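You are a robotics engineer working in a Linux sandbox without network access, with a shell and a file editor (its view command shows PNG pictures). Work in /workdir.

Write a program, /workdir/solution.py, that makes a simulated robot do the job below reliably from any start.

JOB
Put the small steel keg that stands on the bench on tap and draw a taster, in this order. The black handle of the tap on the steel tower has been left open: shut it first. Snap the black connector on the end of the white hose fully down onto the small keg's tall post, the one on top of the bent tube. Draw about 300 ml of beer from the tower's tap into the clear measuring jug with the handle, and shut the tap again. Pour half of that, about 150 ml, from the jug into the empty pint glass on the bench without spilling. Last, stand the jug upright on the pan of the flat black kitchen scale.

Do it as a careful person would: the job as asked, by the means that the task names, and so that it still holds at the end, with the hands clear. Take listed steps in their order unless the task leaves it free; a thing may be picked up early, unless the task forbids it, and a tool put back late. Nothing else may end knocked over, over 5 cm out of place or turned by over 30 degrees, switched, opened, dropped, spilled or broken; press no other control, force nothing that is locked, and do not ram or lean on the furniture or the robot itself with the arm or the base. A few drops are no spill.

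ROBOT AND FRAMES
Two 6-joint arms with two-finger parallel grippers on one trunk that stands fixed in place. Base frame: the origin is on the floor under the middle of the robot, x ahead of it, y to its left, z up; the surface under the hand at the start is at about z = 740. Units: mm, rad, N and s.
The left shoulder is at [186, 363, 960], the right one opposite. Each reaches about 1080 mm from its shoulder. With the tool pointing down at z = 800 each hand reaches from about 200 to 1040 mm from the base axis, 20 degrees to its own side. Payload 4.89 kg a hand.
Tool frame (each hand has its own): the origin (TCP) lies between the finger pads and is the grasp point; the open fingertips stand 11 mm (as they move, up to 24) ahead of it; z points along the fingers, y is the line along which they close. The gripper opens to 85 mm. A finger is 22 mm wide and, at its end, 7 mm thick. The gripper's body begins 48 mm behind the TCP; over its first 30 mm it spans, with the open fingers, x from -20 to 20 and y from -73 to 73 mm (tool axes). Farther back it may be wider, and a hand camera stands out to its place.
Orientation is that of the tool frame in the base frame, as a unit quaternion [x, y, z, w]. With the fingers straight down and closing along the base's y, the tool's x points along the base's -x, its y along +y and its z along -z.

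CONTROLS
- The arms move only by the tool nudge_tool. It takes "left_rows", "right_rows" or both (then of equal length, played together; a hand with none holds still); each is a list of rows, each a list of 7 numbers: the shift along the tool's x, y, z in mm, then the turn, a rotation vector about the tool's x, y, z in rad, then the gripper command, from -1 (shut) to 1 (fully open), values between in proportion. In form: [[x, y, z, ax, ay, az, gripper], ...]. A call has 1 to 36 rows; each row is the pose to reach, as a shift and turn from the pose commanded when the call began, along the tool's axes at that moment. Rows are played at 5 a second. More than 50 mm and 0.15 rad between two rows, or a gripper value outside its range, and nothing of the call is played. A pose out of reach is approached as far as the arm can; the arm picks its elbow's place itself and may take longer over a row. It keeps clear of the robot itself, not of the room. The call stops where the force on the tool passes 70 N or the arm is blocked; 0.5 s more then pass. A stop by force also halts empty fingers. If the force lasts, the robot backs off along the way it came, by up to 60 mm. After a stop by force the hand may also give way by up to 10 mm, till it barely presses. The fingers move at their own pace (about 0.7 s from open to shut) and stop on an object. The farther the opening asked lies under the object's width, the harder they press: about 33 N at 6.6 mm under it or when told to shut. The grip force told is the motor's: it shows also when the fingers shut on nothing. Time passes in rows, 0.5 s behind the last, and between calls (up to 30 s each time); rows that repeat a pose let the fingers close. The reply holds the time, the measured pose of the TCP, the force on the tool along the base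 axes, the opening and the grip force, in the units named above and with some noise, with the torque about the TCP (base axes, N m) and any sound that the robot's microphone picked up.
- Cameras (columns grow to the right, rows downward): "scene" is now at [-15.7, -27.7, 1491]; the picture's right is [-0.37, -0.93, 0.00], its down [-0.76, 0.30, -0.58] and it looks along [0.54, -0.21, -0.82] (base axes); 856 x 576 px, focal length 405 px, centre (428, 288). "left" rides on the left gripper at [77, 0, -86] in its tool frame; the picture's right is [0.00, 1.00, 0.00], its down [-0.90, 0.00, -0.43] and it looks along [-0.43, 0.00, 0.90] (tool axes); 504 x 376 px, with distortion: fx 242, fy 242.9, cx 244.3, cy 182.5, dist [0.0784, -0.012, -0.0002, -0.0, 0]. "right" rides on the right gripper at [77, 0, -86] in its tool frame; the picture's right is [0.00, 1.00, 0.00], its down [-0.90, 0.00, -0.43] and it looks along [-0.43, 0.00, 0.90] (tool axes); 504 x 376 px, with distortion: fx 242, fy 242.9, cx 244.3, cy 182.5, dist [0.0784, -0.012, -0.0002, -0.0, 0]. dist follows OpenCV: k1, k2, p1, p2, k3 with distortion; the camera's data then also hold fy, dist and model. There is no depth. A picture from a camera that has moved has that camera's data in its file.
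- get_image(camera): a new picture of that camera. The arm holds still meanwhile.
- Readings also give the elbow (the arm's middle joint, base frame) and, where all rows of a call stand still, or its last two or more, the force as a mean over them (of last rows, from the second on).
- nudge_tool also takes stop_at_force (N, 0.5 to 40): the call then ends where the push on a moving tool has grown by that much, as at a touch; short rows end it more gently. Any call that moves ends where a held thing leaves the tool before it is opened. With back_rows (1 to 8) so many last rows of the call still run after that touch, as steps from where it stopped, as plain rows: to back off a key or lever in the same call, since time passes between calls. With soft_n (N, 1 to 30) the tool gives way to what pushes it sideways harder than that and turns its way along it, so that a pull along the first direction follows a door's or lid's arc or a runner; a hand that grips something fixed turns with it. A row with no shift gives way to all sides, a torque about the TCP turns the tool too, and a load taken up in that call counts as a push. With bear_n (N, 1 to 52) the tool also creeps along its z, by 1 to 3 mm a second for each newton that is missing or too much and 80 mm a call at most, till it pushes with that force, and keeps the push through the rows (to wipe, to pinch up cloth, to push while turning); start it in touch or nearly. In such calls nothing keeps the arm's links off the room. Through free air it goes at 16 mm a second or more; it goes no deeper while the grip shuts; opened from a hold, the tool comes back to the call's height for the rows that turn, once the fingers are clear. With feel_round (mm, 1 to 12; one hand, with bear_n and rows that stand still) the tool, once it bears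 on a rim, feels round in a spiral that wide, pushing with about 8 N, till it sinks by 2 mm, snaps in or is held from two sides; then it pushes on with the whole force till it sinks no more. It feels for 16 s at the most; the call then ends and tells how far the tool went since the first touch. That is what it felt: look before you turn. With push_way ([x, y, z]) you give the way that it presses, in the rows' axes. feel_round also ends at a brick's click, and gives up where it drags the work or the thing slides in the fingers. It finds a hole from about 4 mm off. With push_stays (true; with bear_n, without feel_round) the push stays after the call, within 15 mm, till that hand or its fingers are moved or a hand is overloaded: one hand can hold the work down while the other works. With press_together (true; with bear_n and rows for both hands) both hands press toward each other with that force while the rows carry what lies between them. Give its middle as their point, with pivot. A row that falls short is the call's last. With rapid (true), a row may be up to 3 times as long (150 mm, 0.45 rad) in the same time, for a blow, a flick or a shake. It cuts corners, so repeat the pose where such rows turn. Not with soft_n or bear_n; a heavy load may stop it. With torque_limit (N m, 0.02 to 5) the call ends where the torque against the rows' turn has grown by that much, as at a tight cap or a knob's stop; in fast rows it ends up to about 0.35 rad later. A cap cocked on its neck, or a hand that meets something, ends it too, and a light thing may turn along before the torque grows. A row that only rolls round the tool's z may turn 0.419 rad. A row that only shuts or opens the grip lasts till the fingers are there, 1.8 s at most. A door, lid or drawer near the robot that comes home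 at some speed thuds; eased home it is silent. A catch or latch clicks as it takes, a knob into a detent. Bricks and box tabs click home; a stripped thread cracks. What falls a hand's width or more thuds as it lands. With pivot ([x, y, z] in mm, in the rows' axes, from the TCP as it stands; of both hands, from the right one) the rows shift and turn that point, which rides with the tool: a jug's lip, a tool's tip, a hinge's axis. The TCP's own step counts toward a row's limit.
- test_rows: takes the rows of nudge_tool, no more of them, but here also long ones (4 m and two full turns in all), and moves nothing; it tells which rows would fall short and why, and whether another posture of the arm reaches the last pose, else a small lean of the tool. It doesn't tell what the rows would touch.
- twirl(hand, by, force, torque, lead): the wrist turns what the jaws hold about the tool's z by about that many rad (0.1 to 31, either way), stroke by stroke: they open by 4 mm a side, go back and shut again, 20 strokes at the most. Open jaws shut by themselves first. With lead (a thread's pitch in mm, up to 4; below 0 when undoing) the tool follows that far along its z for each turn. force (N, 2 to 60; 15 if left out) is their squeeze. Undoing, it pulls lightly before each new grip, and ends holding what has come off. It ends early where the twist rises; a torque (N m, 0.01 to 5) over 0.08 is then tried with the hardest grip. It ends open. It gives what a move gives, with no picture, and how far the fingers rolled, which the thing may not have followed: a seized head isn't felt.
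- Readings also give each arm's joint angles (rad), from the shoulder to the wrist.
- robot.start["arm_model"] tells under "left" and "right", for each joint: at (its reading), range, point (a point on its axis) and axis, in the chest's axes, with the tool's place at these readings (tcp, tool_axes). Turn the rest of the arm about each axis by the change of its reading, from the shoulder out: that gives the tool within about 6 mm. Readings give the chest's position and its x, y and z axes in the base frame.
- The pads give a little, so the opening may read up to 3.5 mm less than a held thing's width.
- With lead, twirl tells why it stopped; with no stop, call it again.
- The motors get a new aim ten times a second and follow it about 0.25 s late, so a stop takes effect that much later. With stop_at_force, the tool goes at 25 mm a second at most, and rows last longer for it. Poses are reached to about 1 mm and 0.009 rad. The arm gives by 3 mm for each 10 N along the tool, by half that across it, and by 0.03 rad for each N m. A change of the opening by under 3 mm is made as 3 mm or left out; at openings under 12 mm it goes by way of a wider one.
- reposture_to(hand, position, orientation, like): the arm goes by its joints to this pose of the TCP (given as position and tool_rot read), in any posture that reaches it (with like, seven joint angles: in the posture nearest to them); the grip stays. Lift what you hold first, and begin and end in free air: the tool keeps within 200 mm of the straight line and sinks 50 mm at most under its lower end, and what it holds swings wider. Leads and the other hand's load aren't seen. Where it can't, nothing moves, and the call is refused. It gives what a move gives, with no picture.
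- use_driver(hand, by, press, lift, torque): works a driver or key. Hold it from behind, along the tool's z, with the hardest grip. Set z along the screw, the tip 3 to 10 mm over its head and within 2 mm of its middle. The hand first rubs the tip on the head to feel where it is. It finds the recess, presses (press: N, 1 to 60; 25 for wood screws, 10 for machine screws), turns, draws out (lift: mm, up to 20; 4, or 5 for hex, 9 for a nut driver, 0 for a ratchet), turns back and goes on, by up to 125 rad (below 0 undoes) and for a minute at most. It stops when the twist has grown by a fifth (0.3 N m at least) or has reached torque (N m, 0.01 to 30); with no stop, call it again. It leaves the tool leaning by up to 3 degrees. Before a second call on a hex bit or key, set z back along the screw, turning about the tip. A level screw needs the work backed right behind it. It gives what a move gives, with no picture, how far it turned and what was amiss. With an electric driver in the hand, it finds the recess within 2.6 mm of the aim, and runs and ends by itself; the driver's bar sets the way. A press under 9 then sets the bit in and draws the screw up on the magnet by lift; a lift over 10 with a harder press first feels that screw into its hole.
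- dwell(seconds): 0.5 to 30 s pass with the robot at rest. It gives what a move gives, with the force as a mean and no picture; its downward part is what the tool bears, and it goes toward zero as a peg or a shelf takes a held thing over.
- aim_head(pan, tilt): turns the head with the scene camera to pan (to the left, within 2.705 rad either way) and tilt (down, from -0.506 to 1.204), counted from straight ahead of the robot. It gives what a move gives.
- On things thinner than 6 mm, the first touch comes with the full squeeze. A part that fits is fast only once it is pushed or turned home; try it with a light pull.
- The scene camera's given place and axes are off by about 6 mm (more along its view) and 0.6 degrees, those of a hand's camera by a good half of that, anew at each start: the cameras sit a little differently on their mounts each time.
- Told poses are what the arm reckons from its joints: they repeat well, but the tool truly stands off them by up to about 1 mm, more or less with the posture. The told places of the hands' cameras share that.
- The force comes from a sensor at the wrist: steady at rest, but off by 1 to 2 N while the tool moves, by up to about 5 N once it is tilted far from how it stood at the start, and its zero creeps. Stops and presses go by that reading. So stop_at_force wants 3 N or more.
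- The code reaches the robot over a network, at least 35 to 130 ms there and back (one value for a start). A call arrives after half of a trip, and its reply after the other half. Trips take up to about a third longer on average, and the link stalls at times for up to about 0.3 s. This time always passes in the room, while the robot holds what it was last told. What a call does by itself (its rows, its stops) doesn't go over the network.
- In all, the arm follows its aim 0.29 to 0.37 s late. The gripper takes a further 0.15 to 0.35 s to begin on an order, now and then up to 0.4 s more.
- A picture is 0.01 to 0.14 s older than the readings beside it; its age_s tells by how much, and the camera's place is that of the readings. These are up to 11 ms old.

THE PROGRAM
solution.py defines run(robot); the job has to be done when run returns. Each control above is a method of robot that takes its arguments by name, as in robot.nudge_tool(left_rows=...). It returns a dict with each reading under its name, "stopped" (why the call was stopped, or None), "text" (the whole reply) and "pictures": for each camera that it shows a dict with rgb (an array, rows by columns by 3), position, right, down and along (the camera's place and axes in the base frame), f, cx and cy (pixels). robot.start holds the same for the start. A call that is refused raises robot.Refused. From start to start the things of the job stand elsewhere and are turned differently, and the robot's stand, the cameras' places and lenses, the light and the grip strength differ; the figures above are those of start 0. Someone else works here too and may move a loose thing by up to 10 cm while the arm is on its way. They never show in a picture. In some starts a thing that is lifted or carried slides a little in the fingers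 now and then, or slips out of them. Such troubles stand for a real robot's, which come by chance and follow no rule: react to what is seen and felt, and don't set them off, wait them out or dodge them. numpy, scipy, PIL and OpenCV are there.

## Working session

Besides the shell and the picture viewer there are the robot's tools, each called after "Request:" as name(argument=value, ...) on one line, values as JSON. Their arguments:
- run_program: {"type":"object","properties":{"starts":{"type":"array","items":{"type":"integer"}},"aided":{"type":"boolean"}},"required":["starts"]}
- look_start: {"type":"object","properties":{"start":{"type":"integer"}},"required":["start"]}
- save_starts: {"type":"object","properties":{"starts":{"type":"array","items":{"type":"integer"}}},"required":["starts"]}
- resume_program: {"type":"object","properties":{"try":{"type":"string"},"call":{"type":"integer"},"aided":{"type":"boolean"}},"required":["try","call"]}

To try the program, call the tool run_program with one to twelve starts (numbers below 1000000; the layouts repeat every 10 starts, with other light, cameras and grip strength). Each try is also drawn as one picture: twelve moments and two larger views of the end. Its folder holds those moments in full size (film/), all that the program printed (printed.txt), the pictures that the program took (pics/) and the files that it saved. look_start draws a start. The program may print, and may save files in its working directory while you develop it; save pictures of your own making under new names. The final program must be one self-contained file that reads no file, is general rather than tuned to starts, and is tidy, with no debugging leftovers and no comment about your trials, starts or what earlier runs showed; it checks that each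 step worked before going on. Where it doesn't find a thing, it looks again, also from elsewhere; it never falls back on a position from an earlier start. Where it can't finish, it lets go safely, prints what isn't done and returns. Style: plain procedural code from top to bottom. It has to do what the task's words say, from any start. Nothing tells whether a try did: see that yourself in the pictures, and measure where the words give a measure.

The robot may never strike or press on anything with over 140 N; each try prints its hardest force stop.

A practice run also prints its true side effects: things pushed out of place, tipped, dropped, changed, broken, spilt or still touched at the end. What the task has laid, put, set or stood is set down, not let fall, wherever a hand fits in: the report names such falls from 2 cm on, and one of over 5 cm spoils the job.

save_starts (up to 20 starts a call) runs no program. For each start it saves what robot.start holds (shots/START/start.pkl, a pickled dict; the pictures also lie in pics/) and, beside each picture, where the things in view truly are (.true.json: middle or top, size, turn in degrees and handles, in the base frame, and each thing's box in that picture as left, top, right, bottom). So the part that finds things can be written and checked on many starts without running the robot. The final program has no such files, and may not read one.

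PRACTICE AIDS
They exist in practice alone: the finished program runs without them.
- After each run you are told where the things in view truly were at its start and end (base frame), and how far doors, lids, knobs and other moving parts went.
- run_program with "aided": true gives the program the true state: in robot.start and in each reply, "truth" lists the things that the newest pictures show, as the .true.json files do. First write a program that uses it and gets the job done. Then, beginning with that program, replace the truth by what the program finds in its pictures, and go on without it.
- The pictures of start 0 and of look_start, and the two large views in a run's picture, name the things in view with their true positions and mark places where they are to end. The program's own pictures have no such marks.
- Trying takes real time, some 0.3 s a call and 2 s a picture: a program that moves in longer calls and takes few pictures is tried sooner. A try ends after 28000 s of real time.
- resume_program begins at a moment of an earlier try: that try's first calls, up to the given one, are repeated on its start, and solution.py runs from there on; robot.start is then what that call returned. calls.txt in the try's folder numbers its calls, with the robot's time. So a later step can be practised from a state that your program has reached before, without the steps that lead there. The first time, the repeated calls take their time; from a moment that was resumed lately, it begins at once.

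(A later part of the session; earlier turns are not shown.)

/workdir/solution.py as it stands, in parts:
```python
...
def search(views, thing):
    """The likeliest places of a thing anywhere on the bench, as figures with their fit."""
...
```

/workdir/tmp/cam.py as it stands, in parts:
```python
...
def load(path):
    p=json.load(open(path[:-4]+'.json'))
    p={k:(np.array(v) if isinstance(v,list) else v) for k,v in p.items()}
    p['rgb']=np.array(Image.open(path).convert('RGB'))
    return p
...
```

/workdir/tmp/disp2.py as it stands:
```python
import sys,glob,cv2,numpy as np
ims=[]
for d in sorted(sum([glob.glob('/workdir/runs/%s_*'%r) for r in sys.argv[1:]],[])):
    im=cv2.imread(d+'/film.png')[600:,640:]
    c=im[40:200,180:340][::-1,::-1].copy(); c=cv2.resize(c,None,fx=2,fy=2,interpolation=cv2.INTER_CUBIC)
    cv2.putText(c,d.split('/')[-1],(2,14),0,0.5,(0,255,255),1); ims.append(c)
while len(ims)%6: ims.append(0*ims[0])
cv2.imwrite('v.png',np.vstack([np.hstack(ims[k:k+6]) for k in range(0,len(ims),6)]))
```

```bash
cd /workdir/tmp; python3 disp2.py 045 046; cp v.png v2.png; sed -n '185,235p' ../runs/046_start417/calls.txt | awk '{printf "%s:%s:%s ",$1,$2,substr($4,1,3)}'; ls ../runs/046_start417/pics/*.png | sed 's/.*\///;s/_.*//' | tr '\n' ' '; cat > seq.py <<'EOF'
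import sys,glob,json
for d in sorted(sum([glob.glob('/workdir/runs/%s_*'%r) for r in sys.argv[1:]],[])):
    o=''
    for f in sorted(glob.glob(d+'/pics/*.json'))[3:]:
        z=json.load(open(f))['position'][2]; c='H' if z>1250 else 'm' if z>1060 else 'n' if z>1000 else '.'
        o+=c if 'left' in f else {'H':'R','m':'r','n':'q','.':','}[c]
    print(d[-12:],o)
EOF
echo; python3 seq.py 045 046
```

```text
185:345.0:nud 186:348.9:nud 187:350.0:dwe 188:350.1:get 189:352.2:nud 190:353.3:dwe 191:353.4:get 192:358.9:nud 193:360.1:nud 194:361.2:dwe 195:361.3:get 196:362.7:nud 197:364.3:dwe 198:367.7:nud 199:369.9:nud 200:371.2:nud 201:371.4:get 202:373.0:dwe 203:374.7:nud 204:374.8:get 205:376.4:dwe 206:378.4:nud 207:378.5:get 208:380.2:nud 209:382.6:nud 210:384.1:nud 211:388.4:nud 212:389.5:dwe 213:389.6:get 214:391.9:nud 215:393.0:dwe 216:393.1:get 217:395.2:nud 218:396.3:dwe 219:396.4:get 220:398.8:nud 221:399.9:dwe 222:399.9:get 223:402.1:nud 224:403.2:dwe 225:403.3:get 226:405.6:nud 227:406.7:dwe 228:406.8:get 229:410.2:nud 230:411.2:dwe 231:411.3:get 232:413.7:nud 233:414.8:dwe 234:414.9:get 235:418.6:nud 000 000 000 007 011 014 018 024 028 031 035 040 044 047 051 065 072 075 080 083 087 093 098 106 109 111 113 123 128 131 135 142 146 148 150 152 154 156 159 166 171 181 184 188 193 200 203 205 207 209 212 219 222 227 233 236 240 246 249 252 256 259 262 265 268 271 275 278 281 284 288 291 294 297 300 304 307 310 314 318 321 
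045_start410 HHHHRRRRmmmmmRRRRR,,,,RRrmmnmmn............nmmmmn......mmn..nmmmmmm...rrq,,,,,,,,,r
045_start411 HHHHRRRRmmmmmRRRRR,,,,RRRmmn........nmmmmn.......mmn..nmmmmmm....rrq,,,,,,,,r
045_start412 HHHHRRRRmmmmmRRRRR,,,,RRRmmn.......nmmmmn.....mmn..nmmmmmm...rrq,,,rrq,,,,,,,r
045_start413 HHHHRRRRmmmmmmmmmmmmmmmmmmmmRRRRR,,,,RRRRmmn....mn......nmmmmn....mmn..nmmmmmm....rrq,,,,,,,,r
045_start414 HHHHRRRRmmmmmRRRRR,,,,RRRRrmmn........nmmmmmn...mn........mmn..nmmmmmm..rrq,,,,,,,,r
045_start416 HHHHRRRRmmmmmRRRRR,,,,RRRmmn.........nmmmmn.....mmn..nmmmmmm....rrq,,,,,,,,r
046_start415 HHHHRRRRmmmmmRRRRR,,,,RRRmmn........nmmmmn......mmn..nmmmmmm..rrq,,,,,,,,r
046_start417 HHHHRRRRmmmmmRRRRR,,,,RRRmmn........nmmmmn......mmn..nmmmmmmmmmmmmmmmmmmmmmmmm
046_start418 HHHHRRRRmmmmmRRRRR,,,,RRRRmmn......nmmmmmn....mmn..nmmmmmm....rrq,,,,,,,r
046_start419 HHHHRRRRmmmmmRRRRR,,,,RRRRmmn........nmmmmn......mmn..nmmmmmm...rrq,,,,,,,,r
046_start426 HHHHRRRRmmmmmRRRRR,,,,RRRmmn..........nmmmmn......mmn..nmmmmmm....rrq,,,,,,,,r
046_start428 HHHHRRRRmmmmmRRRRR,,,,RRrmmn......nmmmmmn....mmn...nmmmmmm..mn....rrq,,,,,,,r
```

View /workdir/tmp/v2.png

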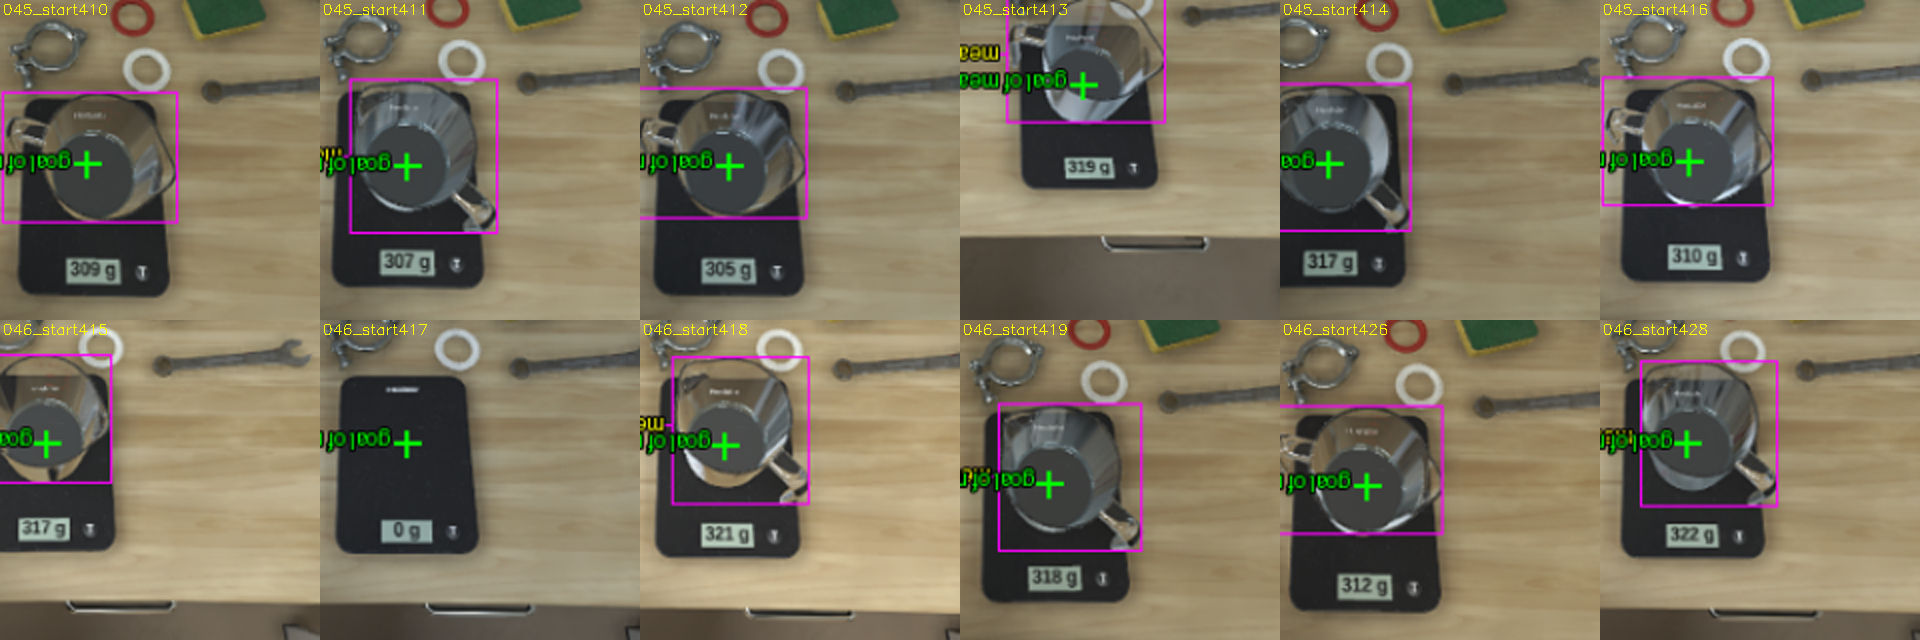

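View /workdir/runs/046_start417/film.png

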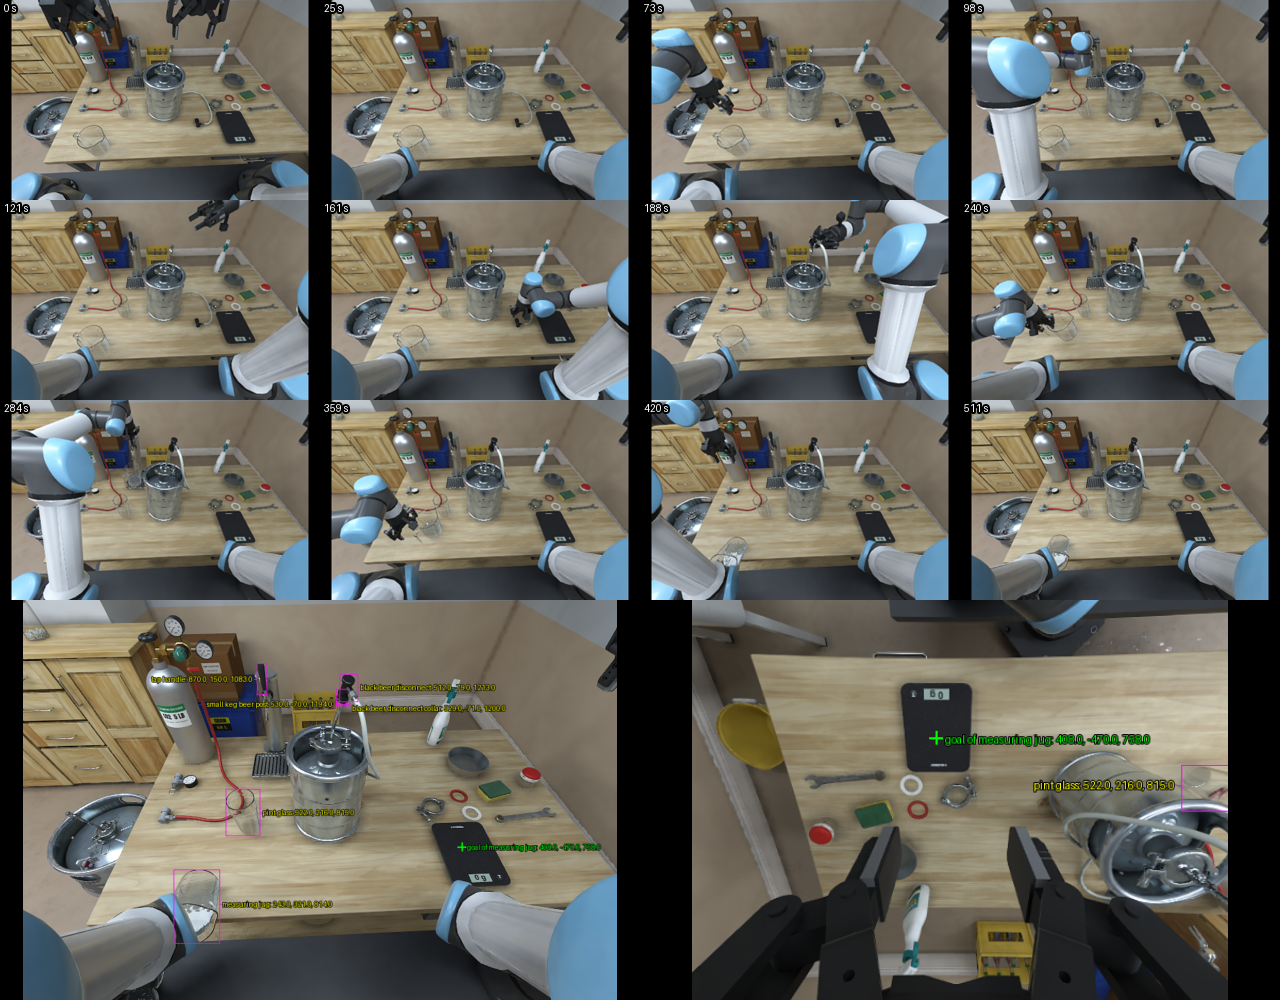

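```bash
cd /workdir/tmp; cat > pick.py <<'EOF'
import glob,json,cv2,numpy as np,re
def seq(d):
    fs=sorted(glob.glob('/workdir/runs/%s/pics/*.json'%d))[3:]; o=''
    for f in fs:
        z=json.load(open(f))['position'][2]; c='H' if z>1250 else 'm' if z>1060 else 'n' if z>1000 else '.'
        o+=c if 'left' in f else {'H':'R','m':'r','n':'q','.':','}[c]
    return fs,o
def im(f):
    a=cv2.imread(f[:-4]+'png'); cv2.putText(a,f.split('/')[-3][-3:]+' '+f.split('/')[-1][:3]+' z%d'%json.load(open(f))['position'][2],(2,22),0,0.8,(0,255,255),2); return cv2.resize(a,None,fx=0.6,fy=0.6,interpolation=cv2.INTER_AREA)
rows=[]
for d,pat in (('045_start412',',rrq'),('045_start413','.mn'),('045_start414','.mn'),('046_start428','.mn')):
    fs,o=seq(d); k=o.index(pat); rows.append([im(f) for f in fs[k-3:k+2]])
extra=[]
for d in ('046_start415','045_start414','046_start417'):
    fs,o=seq(d); extra.append(im(fs[re.search('[Rr]mmn',o).start()]))
fs,o=seq('046_start417'); extra.append(im(fs[o.index('..nmm',40)+2]))
cv2.imwrite('v.png',np.vstack([np.hstack(r+[e]) for r,e in zip(rows,extra)]))
EOF
python3 pick.py; for s in 045_start412 045_start413 045_start414 046_start428; do grep -c . ../runs/$s/calls.txt; done; cmp ../solution.py final_045.py && cmp ../solution.py ../runs/046_start428/solution.py && echo same
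```

```text
293
346
313
292
same
```

View /workdir/tmp/v.png

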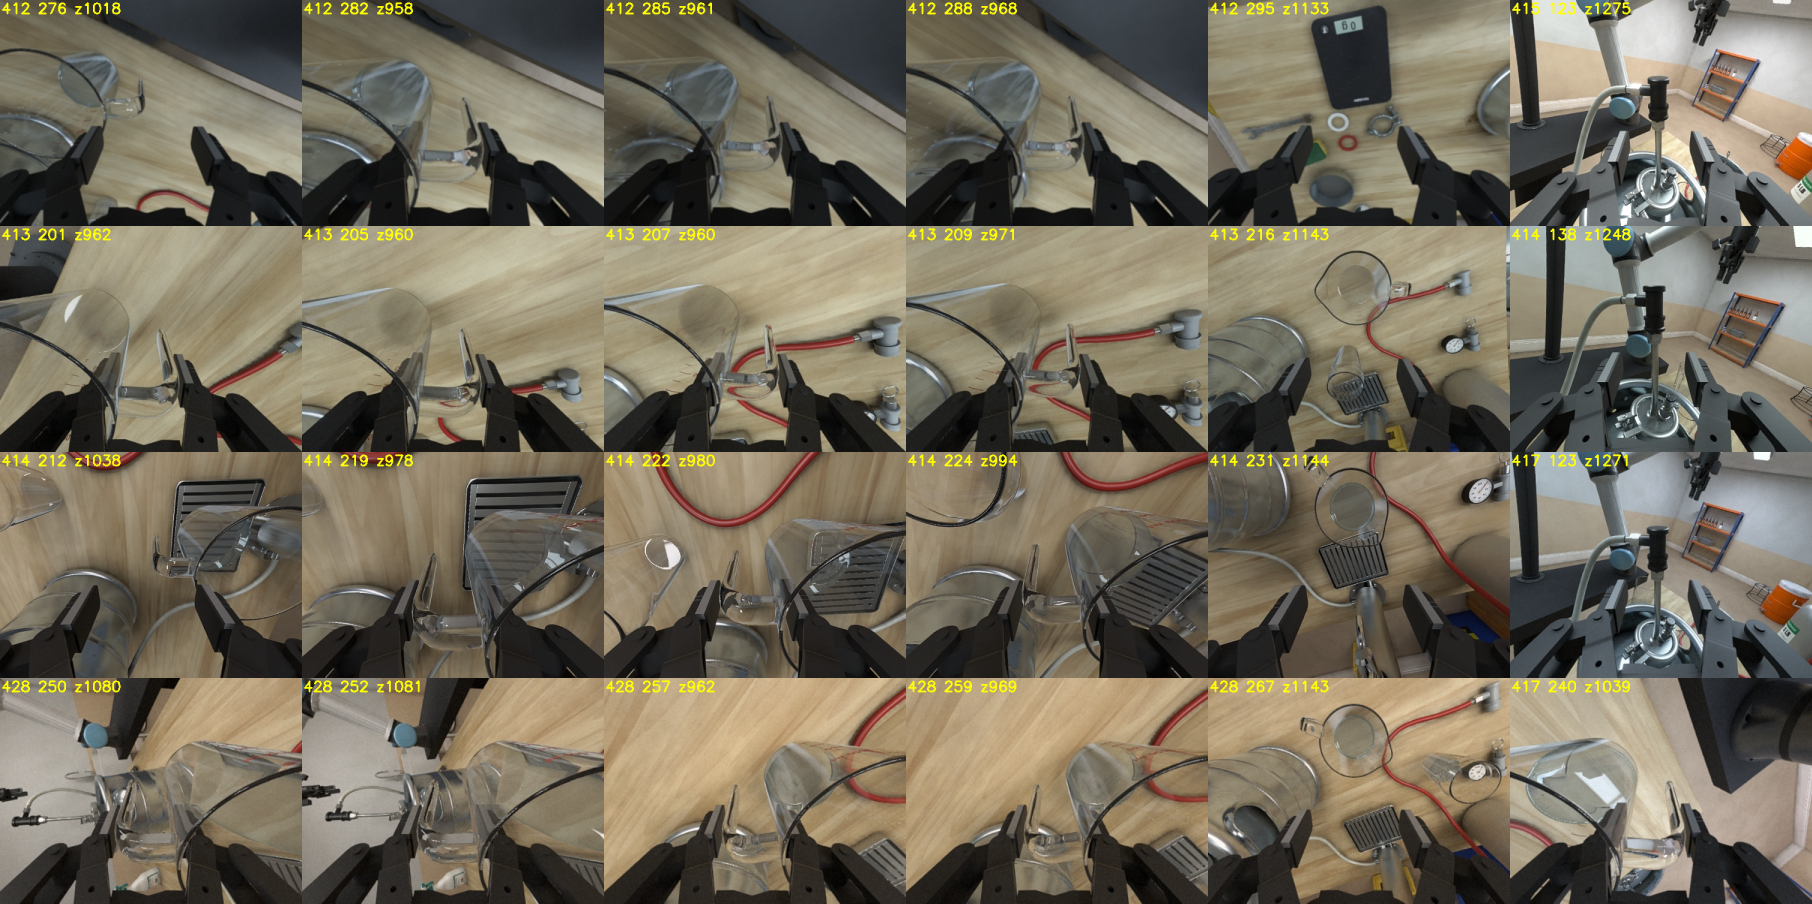

